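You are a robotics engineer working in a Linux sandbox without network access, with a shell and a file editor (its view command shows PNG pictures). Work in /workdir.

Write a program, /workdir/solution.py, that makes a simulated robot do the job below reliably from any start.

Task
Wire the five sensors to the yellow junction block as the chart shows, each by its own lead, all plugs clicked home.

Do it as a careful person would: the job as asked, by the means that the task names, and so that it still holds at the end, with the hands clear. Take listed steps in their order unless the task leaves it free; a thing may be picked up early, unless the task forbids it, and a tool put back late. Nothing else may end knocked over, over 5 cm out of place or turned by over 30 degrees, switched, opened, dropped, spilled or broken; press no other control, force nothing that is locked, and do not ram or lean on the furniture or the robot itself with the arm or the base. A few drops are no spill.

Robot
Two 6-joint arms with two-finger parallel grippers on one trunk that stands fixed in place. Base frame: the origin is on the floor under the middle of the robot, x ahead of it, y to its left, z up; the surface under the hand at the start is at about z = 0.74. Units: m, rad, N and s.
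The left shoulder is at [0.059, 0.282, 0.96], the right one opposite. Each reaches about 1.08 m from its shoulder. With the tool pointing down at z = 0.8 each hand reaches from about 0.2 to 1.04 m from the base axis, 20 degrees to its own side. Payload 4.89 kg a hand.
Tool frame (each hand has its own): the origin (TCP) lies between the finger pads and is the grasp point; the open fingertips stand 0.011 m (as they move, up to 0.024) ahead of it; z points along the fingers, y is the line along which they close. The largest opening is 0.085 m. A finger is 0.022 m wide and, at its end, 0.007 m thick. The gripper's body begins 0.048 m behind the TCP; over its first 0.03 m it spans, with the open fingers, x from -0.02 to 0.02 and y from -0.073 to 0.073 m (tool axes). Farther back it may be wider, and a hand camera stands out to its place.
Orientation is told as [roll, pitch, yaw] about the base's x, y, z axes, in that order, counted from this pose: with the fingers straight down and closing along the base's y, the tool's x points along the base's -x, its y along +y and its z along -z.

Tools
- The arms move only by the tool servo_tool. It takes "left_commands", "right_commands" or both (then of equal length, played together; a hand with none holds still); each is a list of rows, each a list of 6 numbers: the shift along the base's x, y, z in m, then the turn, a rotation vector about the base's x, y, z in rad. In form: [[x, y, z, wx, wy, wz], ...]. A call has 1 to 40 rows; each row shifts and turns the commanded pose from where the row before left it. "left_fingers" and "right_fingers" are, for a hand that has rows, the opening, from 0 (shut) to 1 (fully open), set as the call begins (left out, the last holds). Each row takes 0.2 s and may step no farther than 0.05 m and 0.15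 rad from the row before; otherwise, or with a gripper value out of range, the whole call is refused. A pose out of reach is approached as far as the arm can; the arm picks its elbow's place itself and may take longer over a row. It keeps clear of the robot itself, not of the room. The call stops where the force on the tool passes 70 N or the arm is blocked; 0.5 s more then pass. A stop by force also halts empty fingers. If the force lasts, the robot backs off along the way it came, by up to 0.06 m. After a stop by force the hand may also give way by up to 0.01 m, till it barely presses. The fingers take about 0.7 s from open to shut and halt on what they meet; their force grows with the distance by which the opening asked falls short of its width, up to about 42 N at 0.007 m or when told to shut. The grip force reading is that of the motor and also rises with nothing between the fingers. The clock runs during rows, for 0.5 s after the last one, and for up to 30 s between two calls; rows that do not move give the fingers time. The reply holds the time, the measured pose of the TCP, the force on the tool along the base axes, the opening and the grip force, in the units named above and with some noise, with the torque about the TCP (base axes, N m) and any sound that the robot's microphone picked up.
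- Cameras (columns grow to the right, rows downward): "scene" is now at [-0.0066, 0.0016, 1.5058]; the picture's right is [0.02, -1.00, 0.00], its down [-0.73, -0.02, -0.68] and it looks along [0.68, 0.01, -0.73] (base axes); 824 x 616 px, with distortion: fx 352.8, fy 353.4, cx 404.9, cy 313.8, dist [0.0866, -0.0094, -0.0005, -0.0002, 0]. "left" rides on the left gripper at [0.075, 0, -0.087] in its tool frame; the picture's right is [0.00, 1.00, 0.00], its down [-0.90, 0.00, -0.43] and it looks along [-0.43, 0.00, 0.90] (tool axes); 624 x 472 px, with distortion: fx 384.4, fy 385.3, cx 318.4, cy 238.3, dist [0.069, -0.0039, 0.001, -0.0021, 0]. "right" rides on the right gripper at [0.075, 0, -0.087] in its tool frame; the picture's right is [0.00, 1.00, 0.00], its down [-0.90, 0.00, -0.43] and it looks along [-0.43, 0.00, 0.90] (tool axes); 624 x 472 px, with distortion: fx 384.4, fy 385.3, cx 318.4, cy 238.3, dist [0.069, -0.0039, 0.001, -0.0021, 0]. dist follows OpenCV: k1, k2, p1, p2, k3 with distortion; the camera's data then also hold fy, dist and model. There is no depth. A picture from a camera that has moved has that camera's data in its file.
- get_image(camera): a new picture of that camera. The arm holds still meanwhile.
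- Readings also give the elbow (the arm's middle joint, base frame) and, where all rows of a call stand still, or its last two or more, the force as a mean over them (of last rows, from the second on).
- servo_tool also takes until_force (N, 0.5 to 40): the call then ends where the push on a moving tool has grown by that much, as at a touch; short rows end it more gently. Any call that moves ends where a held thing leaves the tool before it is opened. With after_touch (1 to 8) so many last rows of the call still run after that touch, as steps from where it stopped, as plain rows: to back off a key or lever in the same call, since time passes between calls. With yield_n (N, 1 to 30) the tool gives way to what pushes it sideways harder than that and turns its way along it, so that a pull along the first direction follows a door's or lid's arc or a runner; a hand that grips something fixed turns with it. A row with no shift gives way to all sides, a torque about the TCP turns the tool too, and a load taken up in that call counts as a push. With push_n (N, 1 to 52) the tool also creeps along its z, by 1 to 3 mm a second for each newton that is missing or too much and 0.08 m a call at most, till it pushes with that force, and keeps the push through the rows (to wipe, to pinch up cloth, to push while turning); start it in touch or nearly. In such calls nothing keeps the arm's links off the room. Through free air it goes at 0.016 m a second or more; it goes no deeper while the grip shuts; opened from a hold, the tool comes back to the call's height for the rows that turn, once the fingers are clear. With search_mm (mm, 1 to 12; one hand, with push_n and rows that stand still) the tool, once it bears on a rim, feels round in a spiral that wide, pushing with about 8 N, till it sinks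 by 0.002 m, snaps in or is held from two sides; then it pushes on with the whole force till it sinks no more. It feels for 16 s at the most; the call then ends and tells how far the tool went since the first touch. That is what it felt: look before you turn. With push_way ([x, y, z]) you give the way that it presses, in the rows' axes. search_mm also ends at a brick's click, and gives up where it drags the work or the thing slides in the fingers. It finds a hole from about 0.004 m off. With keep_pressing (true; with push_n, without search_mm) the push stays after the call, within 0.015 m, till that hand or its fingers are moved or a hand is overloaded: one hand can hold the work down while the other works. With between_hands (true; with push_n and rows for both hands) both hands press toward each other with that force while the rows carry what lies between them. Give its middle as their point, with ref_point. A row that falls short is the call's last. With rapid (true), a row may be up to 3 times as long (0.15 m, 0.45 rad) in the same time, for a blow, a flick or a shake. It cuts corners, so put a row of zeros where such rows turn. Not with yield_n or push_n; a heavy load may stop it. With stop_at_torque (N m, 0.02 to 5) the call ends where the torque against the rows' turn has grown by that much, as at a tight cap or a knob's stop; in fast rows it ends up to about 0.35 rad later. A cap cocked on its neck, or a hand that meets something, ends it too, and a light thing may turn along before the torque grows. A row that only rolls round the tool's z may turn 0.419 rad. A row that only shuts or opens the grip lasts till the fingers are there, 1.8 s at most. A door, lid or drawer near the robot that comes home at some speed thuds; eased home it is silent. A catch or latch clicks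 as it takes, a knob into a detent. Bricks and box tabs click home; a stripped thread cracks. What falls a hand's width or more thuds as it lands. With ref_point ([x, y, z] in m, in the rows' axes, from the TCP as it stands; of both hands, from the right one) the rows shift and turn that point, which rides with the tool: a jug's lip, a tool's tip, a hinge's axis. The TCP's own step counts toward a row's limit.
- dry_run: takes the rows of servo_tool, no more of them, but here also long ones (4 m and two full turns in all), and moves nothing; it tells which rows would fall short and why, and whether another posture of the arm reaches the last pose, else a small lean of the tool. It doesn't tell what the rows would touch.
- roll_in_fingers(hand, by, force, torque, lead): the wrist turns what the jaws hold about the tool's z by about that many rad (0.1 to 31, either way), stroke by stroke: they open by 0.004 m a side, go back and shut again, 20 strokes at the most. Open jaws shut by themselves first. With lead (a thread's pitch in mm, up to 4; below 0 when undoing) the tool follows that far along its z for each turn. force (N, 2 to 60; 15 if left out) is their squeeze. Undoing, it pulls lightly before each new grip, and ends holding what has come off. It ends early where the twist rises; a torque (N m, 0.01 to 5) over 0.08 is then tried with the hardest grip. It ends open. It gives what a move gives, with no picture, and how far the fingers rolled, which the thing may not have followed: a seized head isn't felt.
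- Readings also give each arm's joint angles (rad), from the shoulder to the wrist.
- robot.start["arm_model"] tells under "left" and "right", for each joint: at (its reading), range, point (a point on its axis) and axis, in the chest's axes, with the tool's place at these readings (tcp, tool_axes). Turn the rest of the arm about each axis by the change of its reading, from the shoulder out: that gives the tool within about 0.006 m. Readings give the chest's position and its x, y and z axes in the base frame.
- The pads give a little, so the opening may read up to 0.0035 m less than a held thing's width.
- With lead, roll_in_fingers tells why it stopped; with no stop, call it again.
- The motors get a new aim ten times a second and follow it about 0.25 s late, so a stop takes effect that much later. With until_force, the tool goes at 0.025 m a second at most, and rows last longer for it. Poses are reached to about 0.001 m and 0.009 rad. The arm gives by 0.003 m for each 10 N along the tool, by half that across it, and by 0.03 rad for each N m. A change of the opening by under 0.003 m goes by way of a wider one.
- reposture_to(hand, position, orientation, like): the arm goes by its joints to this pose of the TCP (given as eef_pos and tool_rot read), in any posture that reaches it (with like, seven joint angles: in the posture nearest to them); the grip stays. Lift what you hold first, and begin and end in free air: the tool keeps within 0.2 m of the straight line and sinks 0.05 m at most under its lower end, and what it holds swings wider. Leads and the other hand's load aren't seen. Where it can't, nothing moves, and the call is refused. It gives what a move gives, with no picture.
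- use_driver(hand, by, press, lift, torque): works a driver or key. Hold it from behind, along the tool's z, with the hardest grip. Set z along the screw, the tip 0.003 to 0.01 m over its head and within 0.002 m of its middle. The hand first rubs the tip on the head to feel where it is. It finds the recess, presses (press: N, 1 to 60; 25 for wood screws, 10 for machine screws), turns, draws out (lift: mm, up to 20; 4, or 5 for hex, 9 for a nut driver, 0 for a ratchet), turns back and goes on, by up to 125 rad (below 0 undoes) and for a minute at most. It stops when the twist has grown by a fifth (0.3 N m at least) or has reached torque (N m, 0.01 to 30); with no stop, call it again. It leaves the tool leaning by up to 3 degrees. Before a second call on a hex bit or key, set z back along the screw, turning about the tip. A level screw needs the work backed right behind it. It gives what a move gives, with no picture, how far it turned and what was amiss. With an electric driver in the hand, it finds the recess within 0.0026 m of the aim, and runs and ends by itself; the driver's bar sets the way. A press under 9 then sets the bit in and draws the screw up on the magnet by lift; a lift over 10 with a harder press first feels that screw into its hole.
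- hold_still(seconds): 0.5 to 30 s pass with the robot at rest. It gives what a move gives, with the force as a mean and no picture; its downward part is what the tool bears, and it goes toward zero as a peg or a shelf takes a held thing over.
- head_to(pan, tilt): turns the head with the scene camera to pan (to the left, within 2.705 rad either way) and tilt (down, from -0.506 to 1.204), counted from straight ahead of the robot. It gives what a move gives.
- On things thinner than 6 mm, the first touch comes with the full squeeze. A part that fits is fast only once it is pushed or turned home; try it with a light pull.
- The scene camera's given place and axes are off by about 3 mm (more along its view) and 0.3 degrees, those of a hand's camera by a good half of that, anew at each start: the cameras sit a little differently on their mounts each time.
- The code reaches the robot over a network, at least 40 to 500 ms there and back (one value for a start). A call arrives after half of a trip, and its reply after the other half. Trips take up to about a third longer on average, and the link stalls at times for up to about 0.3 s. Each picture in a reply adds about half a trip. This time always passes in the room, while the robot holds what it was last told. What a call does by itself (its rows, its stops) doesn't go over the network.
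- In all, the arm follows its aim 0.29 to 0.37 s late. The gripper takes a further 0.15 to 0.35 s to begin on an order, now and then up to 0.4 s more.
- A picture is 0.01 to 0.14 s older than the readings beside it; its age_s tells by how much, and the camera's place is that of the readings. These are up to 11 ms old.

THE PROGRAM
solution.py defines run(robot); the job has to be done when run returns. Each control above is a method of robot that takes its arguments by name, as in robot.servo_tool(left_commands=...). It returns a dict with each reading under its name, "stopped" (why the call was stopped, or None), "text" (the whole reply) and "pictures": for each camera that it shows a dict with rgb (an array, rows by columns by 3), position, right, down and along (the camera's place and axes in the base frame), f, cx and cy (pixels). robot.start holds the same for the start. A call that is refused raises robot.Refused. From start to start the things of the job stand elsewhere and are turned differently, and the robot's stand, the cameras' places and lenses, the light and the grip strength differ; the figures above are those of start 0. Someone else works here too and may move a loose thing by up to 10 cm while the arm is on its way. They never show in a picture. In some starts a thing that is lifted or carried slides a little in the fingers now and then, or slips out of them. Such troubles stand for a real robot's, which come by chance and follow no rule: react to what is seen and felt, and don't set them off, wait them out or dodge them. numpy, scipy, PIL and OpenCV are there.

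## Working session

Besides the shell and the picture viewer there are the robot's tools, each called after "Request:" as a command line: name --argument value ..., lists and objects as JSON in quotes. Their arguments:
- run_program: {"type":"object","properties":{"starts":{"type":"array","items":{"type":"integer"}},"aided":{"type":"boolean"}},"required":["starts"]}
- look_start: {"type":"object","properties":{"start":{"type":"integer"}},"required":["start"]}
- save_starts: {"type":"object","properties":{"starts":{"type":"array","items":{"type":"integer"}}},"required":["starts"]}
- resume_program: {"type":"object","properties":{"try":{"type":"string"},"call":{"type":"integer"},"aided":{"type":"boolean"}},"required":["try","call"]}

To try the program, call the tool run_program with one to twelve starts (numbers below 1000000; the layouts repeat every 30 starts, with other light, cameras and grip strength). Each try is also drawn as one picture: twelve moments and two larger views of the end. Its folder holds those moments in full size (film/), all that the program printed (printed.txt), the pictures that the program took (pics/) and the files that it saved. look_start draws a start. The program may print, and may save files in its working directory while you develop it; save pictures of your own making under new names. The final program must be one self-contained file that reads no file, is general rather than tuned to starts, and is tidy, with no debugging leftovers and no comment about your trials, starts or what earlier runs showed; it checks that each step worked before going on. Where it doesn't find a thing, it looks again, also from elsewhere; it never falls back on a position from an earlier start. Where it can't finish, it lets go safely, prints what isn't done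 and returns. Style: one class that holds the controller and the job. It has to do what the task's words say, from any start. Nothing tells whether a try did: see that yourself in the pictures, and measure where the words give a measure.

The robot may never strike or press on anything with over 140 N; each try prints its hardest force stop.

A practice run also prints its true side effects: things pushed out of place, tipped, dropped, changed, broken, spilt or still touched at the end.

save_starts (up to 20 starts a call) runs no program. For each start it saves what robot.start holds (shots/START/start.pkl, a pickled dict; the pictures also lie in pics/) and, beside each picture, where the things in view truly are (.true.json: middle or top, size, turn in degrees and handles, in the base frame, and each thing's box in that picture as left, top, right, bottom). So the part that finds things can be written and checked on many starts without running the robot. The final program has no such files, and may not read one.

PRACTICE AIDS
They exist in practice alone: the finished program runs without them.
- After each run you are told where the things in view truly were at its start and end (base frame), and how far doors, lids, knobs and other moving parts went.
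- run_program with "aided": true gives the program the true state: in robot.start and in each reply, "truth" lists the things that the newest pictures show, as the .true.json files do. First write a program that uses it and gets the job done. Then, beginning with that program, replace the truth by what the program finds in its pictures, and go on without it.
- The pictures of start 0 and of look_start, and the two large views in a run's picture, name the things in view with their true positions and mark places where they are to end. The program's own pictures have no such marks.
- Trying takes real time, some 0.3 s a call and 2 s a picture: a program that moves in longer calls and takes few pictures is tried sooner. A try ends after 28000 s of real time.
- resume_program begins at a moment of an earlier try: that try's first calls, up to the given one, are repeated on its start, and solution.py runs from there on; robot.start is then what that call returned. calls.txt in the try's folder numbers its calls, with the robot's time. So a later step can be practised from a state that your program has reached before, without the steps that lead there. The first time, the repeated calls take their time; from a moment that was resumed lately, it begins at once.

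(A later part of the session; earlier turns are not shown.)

```bash
cd /workdir; cat src/60_grasp.py src/70_insert.py src/80_job.py
```

```text
    # ---------------------------------------------------------------- picking a plug up

    def grasp_pose(self, plug, slant):
        """The tool pose that has the pads on both sides of a lying plug's body, their corners just over the table."""
        depth = PLUG_RADIUS - 0.0012
        touching = -depth / np.tan(slant), min(depth * np.tan(slant), (0.022 - depth * np.cos(slant)) / np.sin(slant))
        axes = axes_from(np.cos(slant) * plug.way - np.sin(slant) * UP, plug.way + UP)
        corner = plug.seam - (0.0115 + np.mean(touching)) * plug.way - depth * UP
        return corner - axes @ PAD_CORNER, axes

    @staticmethod
    def finger_room(middle, way, others):
        """How far the nearest foreign cable or plug is from where the fingers go down."""
        footprint = box(middle, [0.011, PLUG_OPENING / 2 + 0.006, 0.05], axes_from(UP, way))
        return distance_to_box(others, footprint).min(initial=0.02)

    def grasp_plans(self, plugs, others):
        """The ways to grip one of a lead's plugs, each with its cost."""
        plans = []
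        for plug, hand in itertools.product(plugs, HANDS):
            twins = [middle_of(twin) + along * twin.way for twin in plugs if twin is not plug for along in (-0.02, 0, 0.02, 0.035)]
            room = self.finger_room(middle_of(plug), plug.way, np.array([*others, *twins]).reshape(-1, 3))
            missed = sum(np.linalg.norm(plug.seam - miss) < 0.015 for miss in self.misses)
            for slant, opening in itertools.product(np.radians([30, 35, 42, 50, 60, 72, 85]), (PLUG_OPENING, 0.022)):
                place, axes = self.grasp_pose(plug, slant)
                places = np.array([place, place - 0.06 * axes[:, 2], place + 0.08 * UP])
                reach, gap = self.room(hand, places, np.array([axes] * 3), opening, beside=self.parking_pose(other_hand(hand)))
                if reach.min() < 0.006 or gap.min() < 0.001:
                    continue
                cost = 2 * abs(slant - 0.62) + 100 * (PLUG_OPENING - opening) + 120 * max(0.008 - gap.min(), 0)
                cost += 20 * max(0.04 - reach.min(), 0) + 0.5 * abs(self.posture(hand, place, axes).angles[2])
                cost += 3 * abs(place[1] - self.arms[hand].base[1]) + 6 * plug.doubt + 150 * max(0.004 - room, 0) + 2 * missed
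                plans.append(Record(act=self.pick, cost=cost, plug=plug, hand=hand, slant=slant, opening=opening))
        return plans

    def drag_plans(self, colour, plugs, cable, others):
        """The ways to pinch a lead's cable and pull it to the open part of the table, each with its cost."""
        plans = []
        for point in cable[::max(len(cable) // 40, 1)] if plugs or len(cable) > 150 else []:
            piece = cable[np.linalg.norm(cable - point, axis=1) < 0.02]
            if len(piece) < 30:
                continue
            middle, way = long_axis(piece)
            if np.ptp(piece @ way) < 0.034 or np.ptp(piece @ np.cross(UP, way)) > 0.01:
                continue
            hand = HANDS[int(dot(middle - self.centre, self.axes[:, 1]) < 0)]
            goal = self.local(0.03, 0.4 * side_of(hand), CABLE_RADIUS)
            axes = axes_from(-UP, way * np.sign(dot(way, self.arms[hand].base - middle)))
            place = np.r_[middle[:2], self.table + PAD_CORNER[2]]
            reach, gap = self.room(hand, np.array([place, place + 0.06 * UP]), np.array([axes] * 2), PLUG_OPENING, beside=self.parking_pose(other_hand(hand)))
            if reach.min() < 0.01 or gap.min() < 0.005:
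                continue
            cost = 7 + 150 * max(0.006 - self.finger_room(middle, way, others), 0) + 30 * max(0.15 - np.linalg.norm(goal - middle), 0)
            cost += 20 * min([abs(np.linalg.norm(plug.seam - middle) - 0.09) for plug in plugs] + [0.15])
            cost += 2 * sum(np.linalg.norm(middle - miss) < 0.04 for miss in self.misses)
            plans.append(Record(act=self.drag, cost=cost, colour=colour, hand=hand, place=place, axes=axes, pull=goal - middle))
        return plans

    def drag(self, plan):
        """Pinch a cable on the table, pull it along, and put it down again."""
        hand = plan.hand
        self.misses.append(plan.place - PAD_CORNER[2] * UP)
        self.make_way_for(hand)
        self.opening[hand] = PLUG_OPENING
        self.travel(hand, plan.place + 0.05 * UP, plan.axes)
        self.follow(hand, [(plan.place + 0.006 * UP, plan.axes)], step=0.012, rest=1)
        self.shift(hand, -0.009 * UP, step=0.001, until_force=3)
        self.shift(hand, 0.0012 * UP)
        self.set_fingers(hand, 0.0, rows=6)
        pinched = 0.0005 < self.reading[hand + "_width"] < 0.007
        log("  pinch", self.reading[hand + "_width"], self.pose(hand)[0] - plan.place)
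        if pinched:
            place = self.aim[hand][0]
            course = [place + 0.02 * UP, place + plan.pull + 0.02 * UP, place + plan.pull + 0.006 * UP]
            self.follow(hand, [(point, plan.axes) for point in course], step=0.012)
        self.set_fingers(hand, PLUG_OPENING)
        self.shift(hand, 0.06 * UP, step=0.015)
        if not pinched:
            raise Trouble(f"the {plan.colour} cable was not pinched")

    def settle(self, hand, place, axes, tolerance=0.0004):
        """Correct the aim till the tool is measured at a pose."""
        for _ in range(3):
            now, now_axes = self.pose(hand)
            shift, turn = place - now, turn_between(now_axes, axes)
            if np.linalg.norm(shift) < tolerance and np.linalg.norm(turn) < 0.006:
                return
            if np.linalg.norm(shift) > 0.015 or np.linalg.norm(turn) > 0.1:
                raise Trouble(f"the {hand} hand does not get to its pose")
            self.send({hand: [np.r_[shift, turn], np.zeros(6)]})

    def pick(self, plan):
        """Look at a lying plug again from close by, grip it and lift it."""
        hand, near = plan.hand, plan.plug
        self.misses.append(near.seam)
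        self.make_way_for(hand)
        place, axes = self.grasp_pose(near, plan.slant)
        self.opening[hand] = plan.opening + 0.012
        self.travel(hand, place - 0.06 * axes[:, 2], axes, rest=2)
        view = self.picture(hand)
        seen = [plug for plug in self.plugs_in(view, near.colour, near.seam, 0.06)
                if np.linalg.norm(middle_of(plug) - middle_of(near)) < 0.022 and dot(plug.way, near.way) > 0.75]
        if not seen:
            raise Trouble(f"the {near.colour} plug is not where it was")
        note_lying(self, [view], near, seen[0])
        place, axes = self.grasp_pose(seen[0], plan.slant)
        self.opening[hand] = plan.opening
        above = place - 0.008 * axes[:, 2] + 0.004 * UP
        self.follow(hand, [(above, axes)], step=0.012, rest=2)
        self.settle(hand, above, axes, 0.0008)
        self.shift(hand, place - above, step=0.003, until_force=6, rest=1)
        log("  down", (self.pose(hand)[0] - place).round(4), self.force(hand), bool(self.reading["stopped"]))
        sound = np.linalg.norm(self.pose(hand)[0] - place) < 0.005
        self.grip(hand, seen[0], sound)
        self.shift(hand, 0.08 * UP, step=0.015)
        self.check_grips()
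        self.misses.pop()

    def grip(self, hand, plug, sound=True):
        """Shut the fingers on a plug, and note how it sits in them and whether that will do for plugging in."""
        self.set_fingers(hand, 0.0, rows=6)
        place, axes = self.pose(hand)
        self.held[hand] = Record(colour=plug.colour, seam=(plug.seam - place) @ axes * [1, 0, 1],
                                 way=unit(plug.way @ axes * [1, 0, 1]), sound=sound, failures=0)
        log("  grip", hand, self.reading[hand + "_width"], self.reading[hand + "_finger_force"], self.held[hand])
        if not self.holding(hand):
            self.let_go(hand)
            raise Trouble(f"the {plug.colour} plug was not gripped well")
        note_held(self, hand, self.picture(hand), "grip")

    def holding(self, hand):
        return 0.0125 < self.reading[hand + "_width"] < 0.0168

    def check_grips(self):
        for hand in self.held:
            if not self.holding(hand):
                raise Trouble(f"the {self.held[hand].colour} plug has slipped out of the {hand} hand")

    def let_go(self, hand):
        """Open the fingers a little and draw back along them."""
        del self.held[hand]
        self.set_fingers(hand, PLUG_OPENING, rows=4)
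        self.shift(hand, -0.12 * self.aim[hand][1][:, 2] + 0.012 * UP, step=0.015, until_force=4)
        log("  back", self.reading["stopped"], self.force(hand))

    # ---------------------------------------------------------------- plugging in

    def leaning_at(self, hand, grip, key, opening=PLUG_OPENING):
        """The best bearing for a hand with this grip at a socket, or None if it has no room there."""
        spread = np.radians(np.arange(-75, 98, 7.5))
        toward, beside = self.leaning(hand, self.sockets[key], spread), self.parking_pose(other_hand(hand))
        reach, gap = self.room(hand, *self.holding_pose(grip, self.sockets[key] + SHOULDER * UP, toward), opening, key, beside)
        reach = np.minimum(reach, self.posture(hand, *self.holding_pose(grip, self.sockets[key] + 0.14 * UP, toward)).reach)
        cost = np.abs(spread - 0.4) + 60 * np.maximum(0.018 - gap, 0) + 20 * np.maximum(0.04 - reach, 0)
        cost[(reach < 0.008) | (gap < 0.002)] = np.inf
        log("  leaning", hand, key, np.degrees(spread[cost.argmin()]), gap[cost.argmin()], reach[cost.argmin()])
        return toward[cost.argmin()] if np.isfinite(cost.min()) else None

    def depth_in(self, hand, key):
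        """How deep the tip of a hand's plug is under a socket's face."""
        place, axes = self.pose(hand)
        return self.sockets[key][2] - (place + axes @ self.held[hand].seam)[2] + TIP

    def unload(self, hand):
        """Give way till the tool bears hardly any force."""
        for _ in range(3):
            force = self.force(hand)
            if np.linalg.norm(force) < 2:
                return
            self.send({hand: [np.r_[np.clip(0.00022 * force, -0.006, 0.006), 0, 0, 0], np.zeros(6)]})

    def sweep(self, hand, key, toward):
        """Circle over a socket with the plug's tip, to push cables off it."""
        turns = np.arange(0, 13, 0.6)
        ring = self.sockets[key] + (TIP + 0.0015) * UP + np.minimum(0.002 * turns, 0.018)[:, None] * level(turns)
        self.follow(hand, [self.holding_pose(self.held[hand], seam, toward) for seam in [*ring, ring[0]]], until_force=8)

    def push_home(self, hand, key):
        """Push a plug that touches its socket in, feeling round for the hole if need be; tell whether it clicked."""
        grip = self.held[hand]
        if self.depth_in(hand, key) > 0.003:
            self.shift(hand, -0.022 * UP, step=0.001, until_force=22)
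        if not self.heard("snap") and self.depth_in(hand, key) < 0.006:
            tip = self.aim[hand][1] @ (grip.seam + TIP * grip.way)
            self.send({hand: [np.zeros(6)] * 5}, push_n=25, search_mm=7, push_way=[0, 0, -1], ref_point=tip.tolist())
            log("  searched", self.heard("snap"), self.depth_in(hand, key), self.force(hand))
            if not self.heard("snap"):
                self.unload(hand)
                self.shift(hand, -0.012 * UP, step=0.001, until_force=22)
        return self.heard("snap")

    def plug_in(self, hand, key, toward):
        """Push a hand's plug into a socket till it clicks, try it with a light pull, and let go."""
        socket, grip = self.sockets[key], self.held[hand]
        pose = self.holding_pose(grip, socket + (TIP + 0.016) * UP, toward)
        self.carry({hand: (socket + (TIP + 0.016) * UP, toward)}, step=0.012, rest=2)
        self.settle(hand, *pose)
        note_held(self, hand, self.picture(hand), "over")
        if self.shift(hand, -0.013 * UP, step=0.004, until_force=6) and grip.failures:
            self.sweep(hand, key, toward)
        self.shift(hand, -0.014 * UP, step=0.001, until_force=6)
        log("  touch", round(self.depth_in(hand, key), 4), self.force(hand))
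        self.check_grips()
        clicked = self.push_home(hand, key)
        log("  push", clicked, round(self.depth_in(hand, key), 4), self.force(hand), (self.stance(hand)[0] - socket)[:2].round(4))
        self.unload(hand)
        if not clicked or self.shift(hand, 0.008 * UP, step=0.001, until_force=4) or self.heard("pop"):
            grip.failures += 1
            grip.sound = grip.failures < 3
            self.shift(hand, 0.03 * UP, step=0.003)
            raise Trouble(f"the {grip.colour} plug did not click home")
        self.unload(hand)
        self.plugged[key] = grip.colour
        self.let_go(hand)

    def unplug(self, hand, key):
        """Grip a plug that stands in a socket, and pull it out."""
        toward = self.leaning_at(hand, USUAL_GRIP, key)
        if toward is None:
            raise Trouble(f"the {hand} hand has no room at a {key[0]}")
        plug = Record(colour=self.plugged[key], seam=self.sockets[key] + SHOULDER * UP, way=-UP)
        place, axes = self.holding_pose(USUAL_GRIP, plug.seam, toward)
        self.opening[hand] = PLUG_OPENING
        self.travel(hand, place - 0.06 * axes[:, 2], axes)
        self.follow(hand, [(place, axes)], step=0.006, rest=2, until_force=10)
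        self.settle(hand, place, axes, 0.0008)
        self.grip(hand, plug)
        self.shift(hand, 0.03 * UP, step=0.002, until_force=25)
        if self.depth_in(hand, key) > 0 or not self.holding(hand):
            self.unload(hand)
            self.let_go(hand)
            raise Trouble(f"the {plug.colour} plug does not come out")
        del self.plugged[key]
        self.carry({hand: (plug.seam + 0.1 * UP, toward)})

    # ---------------------------------------------------------------- the job

    def waiting_stance(self, hand, key):
        """Where a hand holds its plug while the other hand works at a socket."""
        seam = self.local(0.05, dot(self.sockets[key] - self.centre, self.axes[:, 1]) + 0.2 * side_of(hand), 0.2)
        return seam, self.leaning(hand, seam, 0.7)

    def connect_first(self, keys):
        """With both plugs of a lead held, plug the one for the sensor in; a bad grip is first made anew."""
        keys = dict(zip(HANDS, sorted(keys, key=lambda key: -dot(self.sockets[key], self.axes[:, 1]))))
        bearings = {hand: self.leaning_at(hand, self.held[hand], keys[hand]) for hand in HANDS}
        for hand in HANDS:
            if not self.held[hand].sound or bearings[hand] is None:
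                return self.take_hanging(hand, *self.give_up(hand))
        hand = next(hand for hand in HANDS if keys[hand][0] == "sensor")
        other, socket = other_hand(hand), self.sockets[keys[hand]]
        if np.linalg.norm(self.stance(hand)[0] - socket) > 0.1:
            self.bring_abreast()
            self.carry({hand: (socket + 0.15 * UP, bearings[hand]), other: self.waiting_stance(other, keys[hand])}, step=0.025)
        self.plug_in(hand, keys[hand], bearings[hand])

    def connect_second(self, hand, key, tied):
        """Plug the held plug of a lead in, whose other plug stands in a socket."""
        toward = self.leaning_at(hand, self.held[hand], key)
        if toward is None or not self.held[hand].sound:
            self.carry({hand: self.waiting_stance(hand, tied)})
            return self.unplug(other_hand(hand), tied)
        self.make_way_for(hand)
        if not self.held[hand].failures:
            seam = self.sockets[tied] + 0.24 * unit((self.sockets[key] - self.sockets[tied]) * [1, 1, 0]) + 0.21 * UP
            self.carry({hand: (seam, toward)})
            self.carry({hand: (self.sockets[key] + 0.16 * UP, toward)})
        self.plug_in(hand, key, toward)

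    def next_step(self, wiring):
        """Do what comes next, going by what the hands hold and what is plugged in."""
        begun = [grip.colour for grip in self.held.values()]
        begun += [colour for colour, keys in wiring.items() if sum(key in self.plugged for key in keys) == 1]
        if not begun:
            return self.fetch_lead([colour for colour in wiring if colour not in self.plugged.values()])
        free, tied = sorted(wiring[begun[0]], key=lambda key: key in self.plugged)
        log("STEP", begun[0], list(self.held), tied in self.plugged)
        if len(self.held) == 2:
            self.connect_first(wiring[begun[0]])
        elif not self.held:
            hand = HANDS[int(self.sockets[tied][1] < 0)]
            self.make_way_for(hand)
            self.unplug(hand, tied)
        elif tied in self.plugged:
            self.connect_second(next(iter(self.held)), free, tied)
        else:
            keeper = next(iter(self.held))
            self.take_hanging(other_hand(keeper), *self.let_hang(keeper))

    def recover(self):
        """After a step that failed: note what has slipped out, and draw empty hands back."""
        self.hanging = []
        for hand in HANDS:
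            if hand in self.held and not self.holding(hand):
                del self.held[hand]
            if hand not in self.held:
                self.opening[hand] = max(self.opening[hand], PLUG_OPENING)
                self.shift(hand, -0.06 * self.aim[hand][1][:, 2], step=0.015)

    def do_job(self):
        wiring = self.survey()
        self.spots = [(0.03, 0.31, 0.52), (0.03, -0.31, 0.52)]
        self.spots += [(ahead, side * left, 0.42) for ahead, left in ((-0.05, 0.1), (0.18, 0.36), (-0.05, 0.42), (0.05, 0.58)) for side in (1, -1)]
        failures = 0
        while failures < 12 and self.setbacks < 5 and len(self.plugged) < 2 * len(wiring):
            try:
                self.next_step(wiring)
                self.setbacks = 0
            except Trouble as trouble:
                log("TROUBLE", trouble)
                failures += 1
                self.setbacks += 1
                self.recover()
        if not self.held:
            self.look_at(self.local(0.06, 0, 0.06), 0.4, "left", downward=1.57)
            for hand in HANDS:
                self.park(hand)


def run(robot):
    Wiring(robot).do_job()
```

```bash
cd /workdir; cat src/65_hang.py src/50_find.py src/40_survey.py
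```

```text
    # ---------------------------------------------------------------- carrying a lead, and passing it between the hands

    def leaning(self, hand, seam, spread):
        """The bearing of a hand at a plug that leans this far outward from the way to its shoulder."""
        return bearing(self.arms[hand].base - seam) % (2 * np.pi) - side_of(hand) * spread

    @staticmethod
    def holding_pose(grip, seam, toward, way=-UP):
        """The tool pose that has a gripped plug's seam at a point and its tip down, the hand leaning toward a bearing."""
        axes = axes_from(way, level(toward)) @ axes_from(grip.way, -UP).T
        return seam - axes @ grip.seam, axes

    def stance(self, hand):
        """Where a hand aims to have its plug's seam, and the bearing toward which it leans."""
        place, axes = self.aim[hand]
        return place + axes @ self.held[hand].seam, bearing(-axes[:, 2]) % (2 * np.pi)

    def carry(self, goals, step=0.02, rest=0):
        """Take the plug of one hand, or those of both together, upright to new stances."""
        starts = {hand: self.stance(hand) for hand in goals}
        count = 1 + int(max(max(np.linalg.norm(goals[hand][0] - seam) / step, abs(goals[hand][1] - toward) / 0.1)
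                            for hand, (seam, toward) in starts.items()))
        shares, moves, poses = np.arange(count + 1) / count, {}, {}
        for hand, (seam, toward) in starts.items():
            poses[hand] = self.holding_pose(self.held[hand], seam + shares[:, None] * (goals[hand][0] - seam), toward + shares * (goals[hand][1] - toward))
            line = list(zip(*poses[hand]))
            if np.linalg.norm(turn_between(self.aim[hand][1], line[0][1])) > 0.03:
                self.follow(hand, line[:1])
            line[0] = self.aim[hand]
            moves[hand] = [np.r_[b[0] - a[0], turn_between(a[1], b[1])] for a, b in zip(line, line[1:])] + [np.zeros(6)] * rest
        for hand in goals:
            reach, gap = self.room(hand, *poses[hand], beside=poses.get(other_hand(hand)))
            if reach.min() < 0.005 or gap[1:-1].min(initial=1) < 0.003:
                log("   tight", hand, reach.min(), gap.min(), reach.argmin(), gap.argmin(), count)
        finished = self.send(moves)
        self.check_grips()
        if not finished:
            raise Trouble(f"a hand was stopped: {self.reading['stopped']}")

    def bring_abreast(self, middle=None):
        """Bring the two held plugs side by side, well above the table: where they are, or over a point."""
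        if middle is None:
            middle = (self.stance("left")[0] + self.stance("right")[0]) / 2
        seams = {hand: np.r_[middle[:2], self.table + 0.26] + 0.09 * side_of(hand) * self.axes[:, 1] for hand in HANDS}
        self.carry({hand: (seam, self.leaning(hand, seam, 0.5)) for hand, seam in seams.items()})

    def watching_poses(self, seam, toward):
        """The poses from which a hand measures a hanging plug."""
        return [self.holding_pose(USUAL_GRIP, seam + 0.09 * level(toward + turn) + 0.12 * UP, toward + turn) for turn in (0.45, -0.45, 0.0)]

    def meeting(self, keeper):
        """Stances over the open table for a hand that lets a lead hang, and for the other hand at the lead's lower plug."""
        taker, sides = other_hand(keeper), np.arange(0.12, 0.45, 0.04)
        ahead, left, high, own, theirs = grid(np.arange(-0.08, 0.13, 0.04), np.r_[sides, -sides], (0.11, 0.15), *[np.arange(-0.3, 1.3, 0.3)] * 2)
        low = self.centre + np.c_[ahead, left, high] @ self.axes.T
        stances = {keeper: (low + HANG * UP + 0.02 * level(self.leaning(keeper, low, own)), self.leaning(keeper, low, own)),
                   taker: (low, self.leaning(taker, low, theirs))}
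        above = self.holding_pose(self.held[keeper], *stances[keeper])
        below = self.watching_poses(*stances[taker]) + [self.holding_pose(grip, *stances[taker]) for grip in (USUAL_GRIP, self.held.get(taker, GRIPS[-1]))]
        reach = np.min([self.posture(keeper, *above).reach] + [self.posture(taker, *pose).reach for pose in below], 0)
        cost = 3 * np.linalg.norm((low - self.aim[keeper][0])[:, :2], axis=1) + 0.5 * np.abs(theirs - 0.5) + 3 * high
        cost += 0.7 * np.abs(own - (0.5, 1.2, -0.3)[self.setbacks % 3])
        cost += 10 * np.maximum(0.24 - np.abs(left), 0) + 8 * np.maximum(-ahead, 0) + 30 * np.maximum(0.06 - reach, 0) + 100 * (reach < 0.015)
        for place, axes in below[:3]:
            sight = low - place - axes @ CAMERA_PLACE
            backdrop = low - sight * ((high - 0.03) / sight[:, 2])[:, None]
            gaps = np.min([distance_to_box(backdrop, solid) for solid in self.solids + self.chart], 0)
            cost += (15 if self.held[keeper].colour == "black" else 3) * np.maximum(0.09 - gaps, 0)
        best = np.argsort(cost)[:400]
        above, below = tuple(part[best] for part in above), [tuple(part[best] for part in pose) for pose in below]
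        gap = np.min([self.room(taker, *pose, opening=0.06, beside=above)[1] for pose in below], 0)
        cost = cost[best] + 40 * np.maximum(0.05 - gap, 0)
        log("  meeting", [a[best[cost.argmin()]].round(3) for a in (ahead, left, high, own, theirs, reach)], gap[cost.argmin()], cost.min())
        return {hand: tuple(part[best[cost.argmin()]] for part in stance) for hand, stance in stances.items()}

    def let_hang(self, keeper):
        """Lift a lead by one plug till the other hangs free; give the stance for the hand that is to take it."""
        self.make_way_for(keeper)
        stances, grip = self.meeting(keeper), self.held[keeper]
        (top, toward), here = stances[keeper], self.stance(keeper)[0]
        for share in (0.0, 0.3, 0.6, 1.0):
            pose = self.holding_pose(grip, np.r_[(here + share * (top - here))[:2], max(here[2], self.table + 0.27)], toward)
            if self.posture(keeper, *pose).reach > 0.03:
                break
        self.travel(keeper, *pose, step=0.015, rest=0)
        self.check_grips()
        self.carry({keeper: (top + 0.6 * (self.stance(keeper)[0] - top) * [1, 1, 0] - 0.06 * UP, toward)}, step=0.012)
        self.carry({keeper: (top, toward)}, step=0.008)
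        return stances[other_hand(keeper)]

    def watch_hanging(self, hand, seam, toward):
        """Measure the plug that hangs near a point from three sides, over and over till it has stopped swinging."""
        colour = self.held[other_hand(hand)].colour
        self.hanging = [box(seam + 0.14 * UP, [0.025, 0.025, 0.17])]
        self.opening[hand] = 0.06
        views = []
        for pose in self.watching_poses(seam, toward) * 3:
            self.travel(hand, *pose, rest=6 if views else 30)
            self.check_grips()
            views = views[-2:] + [self.picture(hand)]
            plug = hanging_plug(views, colour, seam) if len(views) == 3 else None
            note_hanging(self, views, seam, plug)
            if plug and plug.doubt < (0.12 if colour == "black" else 0.08):
                return plug
        raise Trouble(f"the hanging {colour} plug is not seen clearly")

    def take_hanging(self, hand, seam, toward):
        """Grip the plug that hangs near a point, from a side where the hand is clear of its cable, and set it upright."""
        plug = self.watch_hanging(hand, seam, toward)
        self.hanging = [box(plug.seam + (SLEEVE_END - 0.006) * plug.way + 0.15 * UP, [0.003, 0.003, 0.15])]
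        self.opening[hand] = 0.042
        bearings, choices = toward + np.arange(-1.6, 1.61, 0.1), []
        for rank, grip in enumerate(GRIPS):
            places, axes = self.holding_pose(grip, plug.seam, bearings, plug.way)
            away = axes_from(axes[..., 1], level(bearings) + 0.5 * UP)[..., 0]
            reach, gap = np.min([self.room(hand, places + back * away, axes) for back in (0, 0.03, 0.06, 0.09)], 0)
            reach = np.minimum(reach, self.posture(hand, *self.holding_pose(grip, plug.seam, bearings)).reach)
            cost = 0.6 * rank + 0.5 * np.abs(bearings - toward) + 300 * np.maximum(0.007 - gap, 0) + 60 * np.maximum(0.03 - reach, 0)
            choices += [(cost[k], bearings[k], places[k], axes[k], away[k]) for k in np.flatnonzero((reach > 0.005) & (gap > 0))]
        if not choices:
            raise Trouble(f"the hanging {plug.colour} plug is out of reach")
        _, chosen, place, axes, away = min(choices, key=lambda choice: choice[0])
        log("  take", chosen - toward, *self.room(hand, place, axes), _, np.degrees(np.arccos(dot(axes[:, 2], plug.way))))
        self.travel(hand, place + 0.09 * away, axes, rest=0)
        self.hanging = []
        self.follow(hand, [(place, axes)], step=0.01, rest=2)
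        self.settle(hand, place, axes, 0.0008)
        self.check_grips()
        self.grip(hand, plug)
        self.follow(hand, [self.holding_pose(self.held[hand], plug.seam + 0.03 * UP, chosen)], step=0.01)

    def give_up(self, giver):
        """With both plugs held, let one hang from the other and open the fingers round it."""
        keeper = other_hand(giver)
        self.bring_abreast()
        stances = self.meeting(keeper)
        low, toward = stances[giver]
        self.bring_abreast(low)
        self.carry({keeper: stances[keeper], giver: (low + 0.012 * UP, toward)})
        del self.held[giver]
        self.set_fingers(giver, FULL_OPENING)
        self.shift(giver, 0.1 * level(toward), step=0.015)
        return stances[giver]

    # ---------------------------------------------------------------- finding a lead on the table

    def on_open_table(self, points, eye):
        """Which points are on the table, and neither in nor behind the block, the sensors or the chart."""
        ahead, left, _ = np.moveaxis((points - self.centre) @ self.axes, -1, 0)
        free = (ahead > TABLE_FRONT) & (ahead < 0.55) & (np.abs(left) < TABLE_SIDE)
        toward = unit(eye - points)
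        for solid, along in itertools.product(self.solids + self.chart[:1], (0, 0.015, 0.03, 0.05, 0.075)):
            free &= distance_to_box(points + along * toward, solid) > 0.002
        return free

    def plugs_in(self, view, colour, near, reach):
        near = np.r_[near[:2], self.table + PLUG_RADIUS]
        return lying_plugs(view, colour, near, reach, lambda points: self.on_open_table(points, view.place))

    def cable_in(self, view, colour):
        points = lead_points(view, colour, self.table + CABLE_RADIUS)
        return points[self.on_open_table(points, view.place)]

    def look_over(self, spot, distance):
        """Look down on a part of the table, with the fingers toward the block."""
        downward = -np.sign(dot(spot - self.centre, self.axes[:, 1])) * np.pi / 2
        return self.look_at(np.r_[spot[:2], self.table], distance, downward=downward, raised=0.2)

    def fetch_lead(self, colours):
        """Look over the table, spot by spot, and lift one of these leads by a plug; or pull one to where that can be done."""
        for spot in list(self.spots):
            try:
                view = self.look_over(self.local(*spot[:2]), spot[2])
            except Trouble:
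                continue
            cables = {colour: self.cable_in(view, colour) for colour in LEADS}
            plans = []
            for colour in colours:
                plugs = self.plugs_in(view, colour, self.local(*spot[:2]), 0.26)[:2]
                others = np.concatenate([points for other, points in cables.items() if other != colour])
                options = self.grasp_plans(plugs, others) + self.drag_plans(colour, plugs, cables[colour], others)
                for plan in options:
                    plan.cost += 0 if plugs and lies_free(view, plugs) else 5
                plans += options
                log("  seen", colour, len(plugs), plugs and lies_free(view, plugs), len(cables[colour]), min([p.cost for p in options] + [99]))
            if plans:
                if spot in self.spots[:2]:
                    self.spots.sort(key=lambda other: other != spot)
                plan = min(plans, key=lambda plan: plan.cost)
                log("FETCH", plan)
                return plan.act(plan)
        raise Trouble("no loose lead is to be seen within reach")
    # ---------------------------------------------------------------- the block, the sensors and the chart

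    def find_block(self):
        """Find the yellow block roughly, with the head camera."""
        for pan in (None, 0.0, 0.45, -0.45):
            if pan is not None:
                self.reading = self.robot.head_to(pan=pan, tilt=0.83)
            view = self.picture("scene")
            for pixels in blobs(colour_layer(view, "yellow") > 0.5, 150):
                points = at_height(view, pixels, self.table + 0.7 * BLOCK_HEIGHT)
                middle, way = long_axis(points)
                if 0.24 < np.ptp(points @ way) < 0.36 and np.linalg.norm(middle[:2]) < 1.1:
                    self.axes = axes_from(UP, np.cross(way * np.sign(way[1]), UP))
                    self.centre = np.r_[middle[:2], self.table] + 0.008 * self.axes[:, 0]
                    self.solids = [box(self.local(0.08, 0, 0.03), [0.13, 0.2, 0.04], self.axes)]
                    self.chart = [box(self.local(0.4, 0, 0.13), [0.14, 0.45, 0.14], self.axes)]
                    return
        raise Trouble("the yellow block is not to be seen")

    def measure_sockets(self, views):
        """Fit the two rows of sockets and the seats of both hand cameras to the rings in these views."""
        rows = []
        for guess, reach in ((self.local(0, 0, BLOCK_HEIGHT), 0.05), (self.local(0.15, 0, SENSOR_HEIGHT), 0.08)):
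            score, middle, turn = find_row(views, guess, self.axes, reach)
            if score < 0.45:
                raise Trouble("the sockets are not to be seen")
            rows.append(np.r_[middle, turn])
        first = np.r_[rows[0], rows[1], np.zeros(12)]
        spread = np.r_[[1, 1, 0.0002, 1, 1, 1, 1, 1], ([0.0015] * 3 + [0.004] * 3) * 2]

        def unpack(values):
            self.mount = dict(zip(HANDS, values[8:].reshape(2, 6)))
            for view in views:
                self.place_view(view, self.mount[view.camera])
            return np.concatenate([row_of_sockets(row[:3], row[3]) for row in values[:8].reshape(2, 4)])

        def misfit(values):
            sockets = unpack(values)
            errors = [(project(view, sockets[k]) - pixel) / 0.25 for view, k, pixel in seen]
            return np.r_[np.ravel(errors), (values - first) / spread, (values[6] - values[2] - SENSOR_HEIGHT + BLOCK_HEIGHT) / 0.001]

        values = first
        for reach in (0.006, 0.003):
            seen = [(view, k, ring_pixel(view, socket, reach)) for k, socket in enumerate(unpack(values)) for view in views]
            seen = [sighting for sighting in seen if sighting[2] is not None]
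            if len(seen) < 5 * len(views):
                raise Trouble("too few sockets are to be seen")
            values = least_squares(misfit, values, x_scale=1e-3, loss="soft_l1").x
        error = np.median(np.abs(misfit(values)[:2 * len(seen)]))
        log("sockets", values[:8].round(4), (values[8:] * 1000).round(1), len(seen), error)
        if error > 3:
            raise Trouble("the views of the sockets do not agree")
        self.sockets = dict(zip(itertools.product(("port", "sensor"), range(SOCKETS)), unpack(values)))
        self.table = values[2] - BLOCK_HEIGHT
        self.centre, self.axes = np.r_[values[:2], self.table], axes_from(UP, level(values[3]))
        foot, axes = np.r_[values[4:6], self.table], axes_from(UP, level(values[7]))
        self.solids = [box(self.local(-0.006, 0, BLOCK_HEIGHT / 2), [0.026, 0.147, BLOCK_HEIGHT / 2], self.axes),
                       box(foot + UP * SENSOR_HEIGHT / 2, [0.018, 0.138, SENSOR_HEIGHT / 2], axes),
                       box(foot + axes @ [0.036, 0, 0.015], [0.018, 0.152, 0.015], axes)]


    def label_sheet(self, key):
        """The points of a socket's label: on a sensor's front, or on the block before a port."""
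        ahead, left = self.axes[:, 0], self.axes[:, 1]
        if key[0] == "sensor":
            return sheet(self.sockets[key] - 0.0175 * ahead - 0.016 * UP, -UP, -left, 0.009, 0.025, 0.0005)
        return sheet(self.sockets[key] - 0.0235 * ahead, -ahead, -left, 0.009, 0.009, 0.0004)

    def match_chart(self, view, chart, label_views):
        """For each colour on the chart, the sensor and the port whose labels match its row; or None."""
        found = []
        for kind, offset, half in (("sensor", -0.165, 0.06), ("port", 0.139, 0.026)):
            cells = [chart.middle + ((row - 2) * ROW_PITCH - 0.0065) * chart.down + offset * chart.right for row in range(SOCKETS)]
            cells = [ink_on(view, sheet(cell, chart.down, chart.right, 0.0185, half, 0.0008)) for cell in cells]
            labels = [[ink_on(other, self.label_sheet((kind, k))) for other in label_views] for k in range(SOCKETS)]
            labels = [[label for label in seen if label is not None] for seen in labels]
            if any(cell is None for cell in cells) or not all(labels):
                return None
            cells = [cut_out(cell) for cell in cells]
            if kind == "sensor":
                sizes = [[(width, min(round(width * len(cell) / len(cell.T)), 30)) for width in range(64, 86, 3)] for cell in cells]
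            else:
                sizes = [list(itertools.product((14, 17, 20, 23), (27, 30)))] * len(cells)
            scores = [max(([likeness(cell, label, size) for cell, size in zip(cells, sizes)] for label in seen), key=max) for seen in labels]
            order = pairing(np.array(scores).T)
            if order is None:
                return None
            found.append([(kind, k) for k in order])
        return dict(zip(chart.colours, zip(*found)))

    def read_chart(self, label_views):
        """Find the chart, note it as an obstacle, and read which lead joins which sockets."""
        spot, chart = self.local(0.33, 0, 0.12), None
        for hand, distance, aside in (("left", 0.56, 0), ("right", 0.5, 0), ("left", 0.5, 0.2), ("right", 0.5, -0.2),
                                      ("left", 0.44, 0), ("right", 0.6, 0)):
            target = spot + (aside * self.axes[:, 1] if chart is None else 0)
            view = self.look_at(target, distance, hand, along=unit(self.axes[:, 0] - 0.75 * UP), downward=0, raised=0.05)
            seen = chart_pose(view)
            if seen is None:
                continue
            chart = seen
            spot = chart.middle - 0.024 * chart.right
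            back = np.cross(UP, chart.right)
            self.chart = [box(spot - 0.033 * chart.down, [0.005, 0.215, 0.155], axes_from(-chart.down, back)),
                          box(np.r_[spot[:2], self.table + 0.05] + 0.07 * back, [0.06, 0.21, 0.06], axes_from(UP, back))]
            wiring = self.match_chart(view, chart, label_views)
            if wiring:
                return wiring
        raise Trouble("the chart cannot be read")

    def survey(self):
        """Measure the sockets from several sides with both hands, then read the chart."""
        for hand in HANDS:
            self.park(hand)
        self.find_block()
        views, middle = [], self.local(0.062, 0, 0.04)
        for extra in (0.0, 0.04):
            for hand, side in zip(HANDS, (1, -1)):
                views.append(self.look_at(middle, 0.28 + extra, hand, along=0.7 * self.axes[:, 0] - UP, downward=0, raised=0.06))
                views += [self.look_at(middle, 0.27 + extra, hand, downward=side * toward, raised=0.0) for toward in (1.57, -1.4)]
            try:
                self.measure_sockets(views)
                return self.read_chart(views)
            except Trouble as trouble:
                reason = trouble
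        raise reason
```

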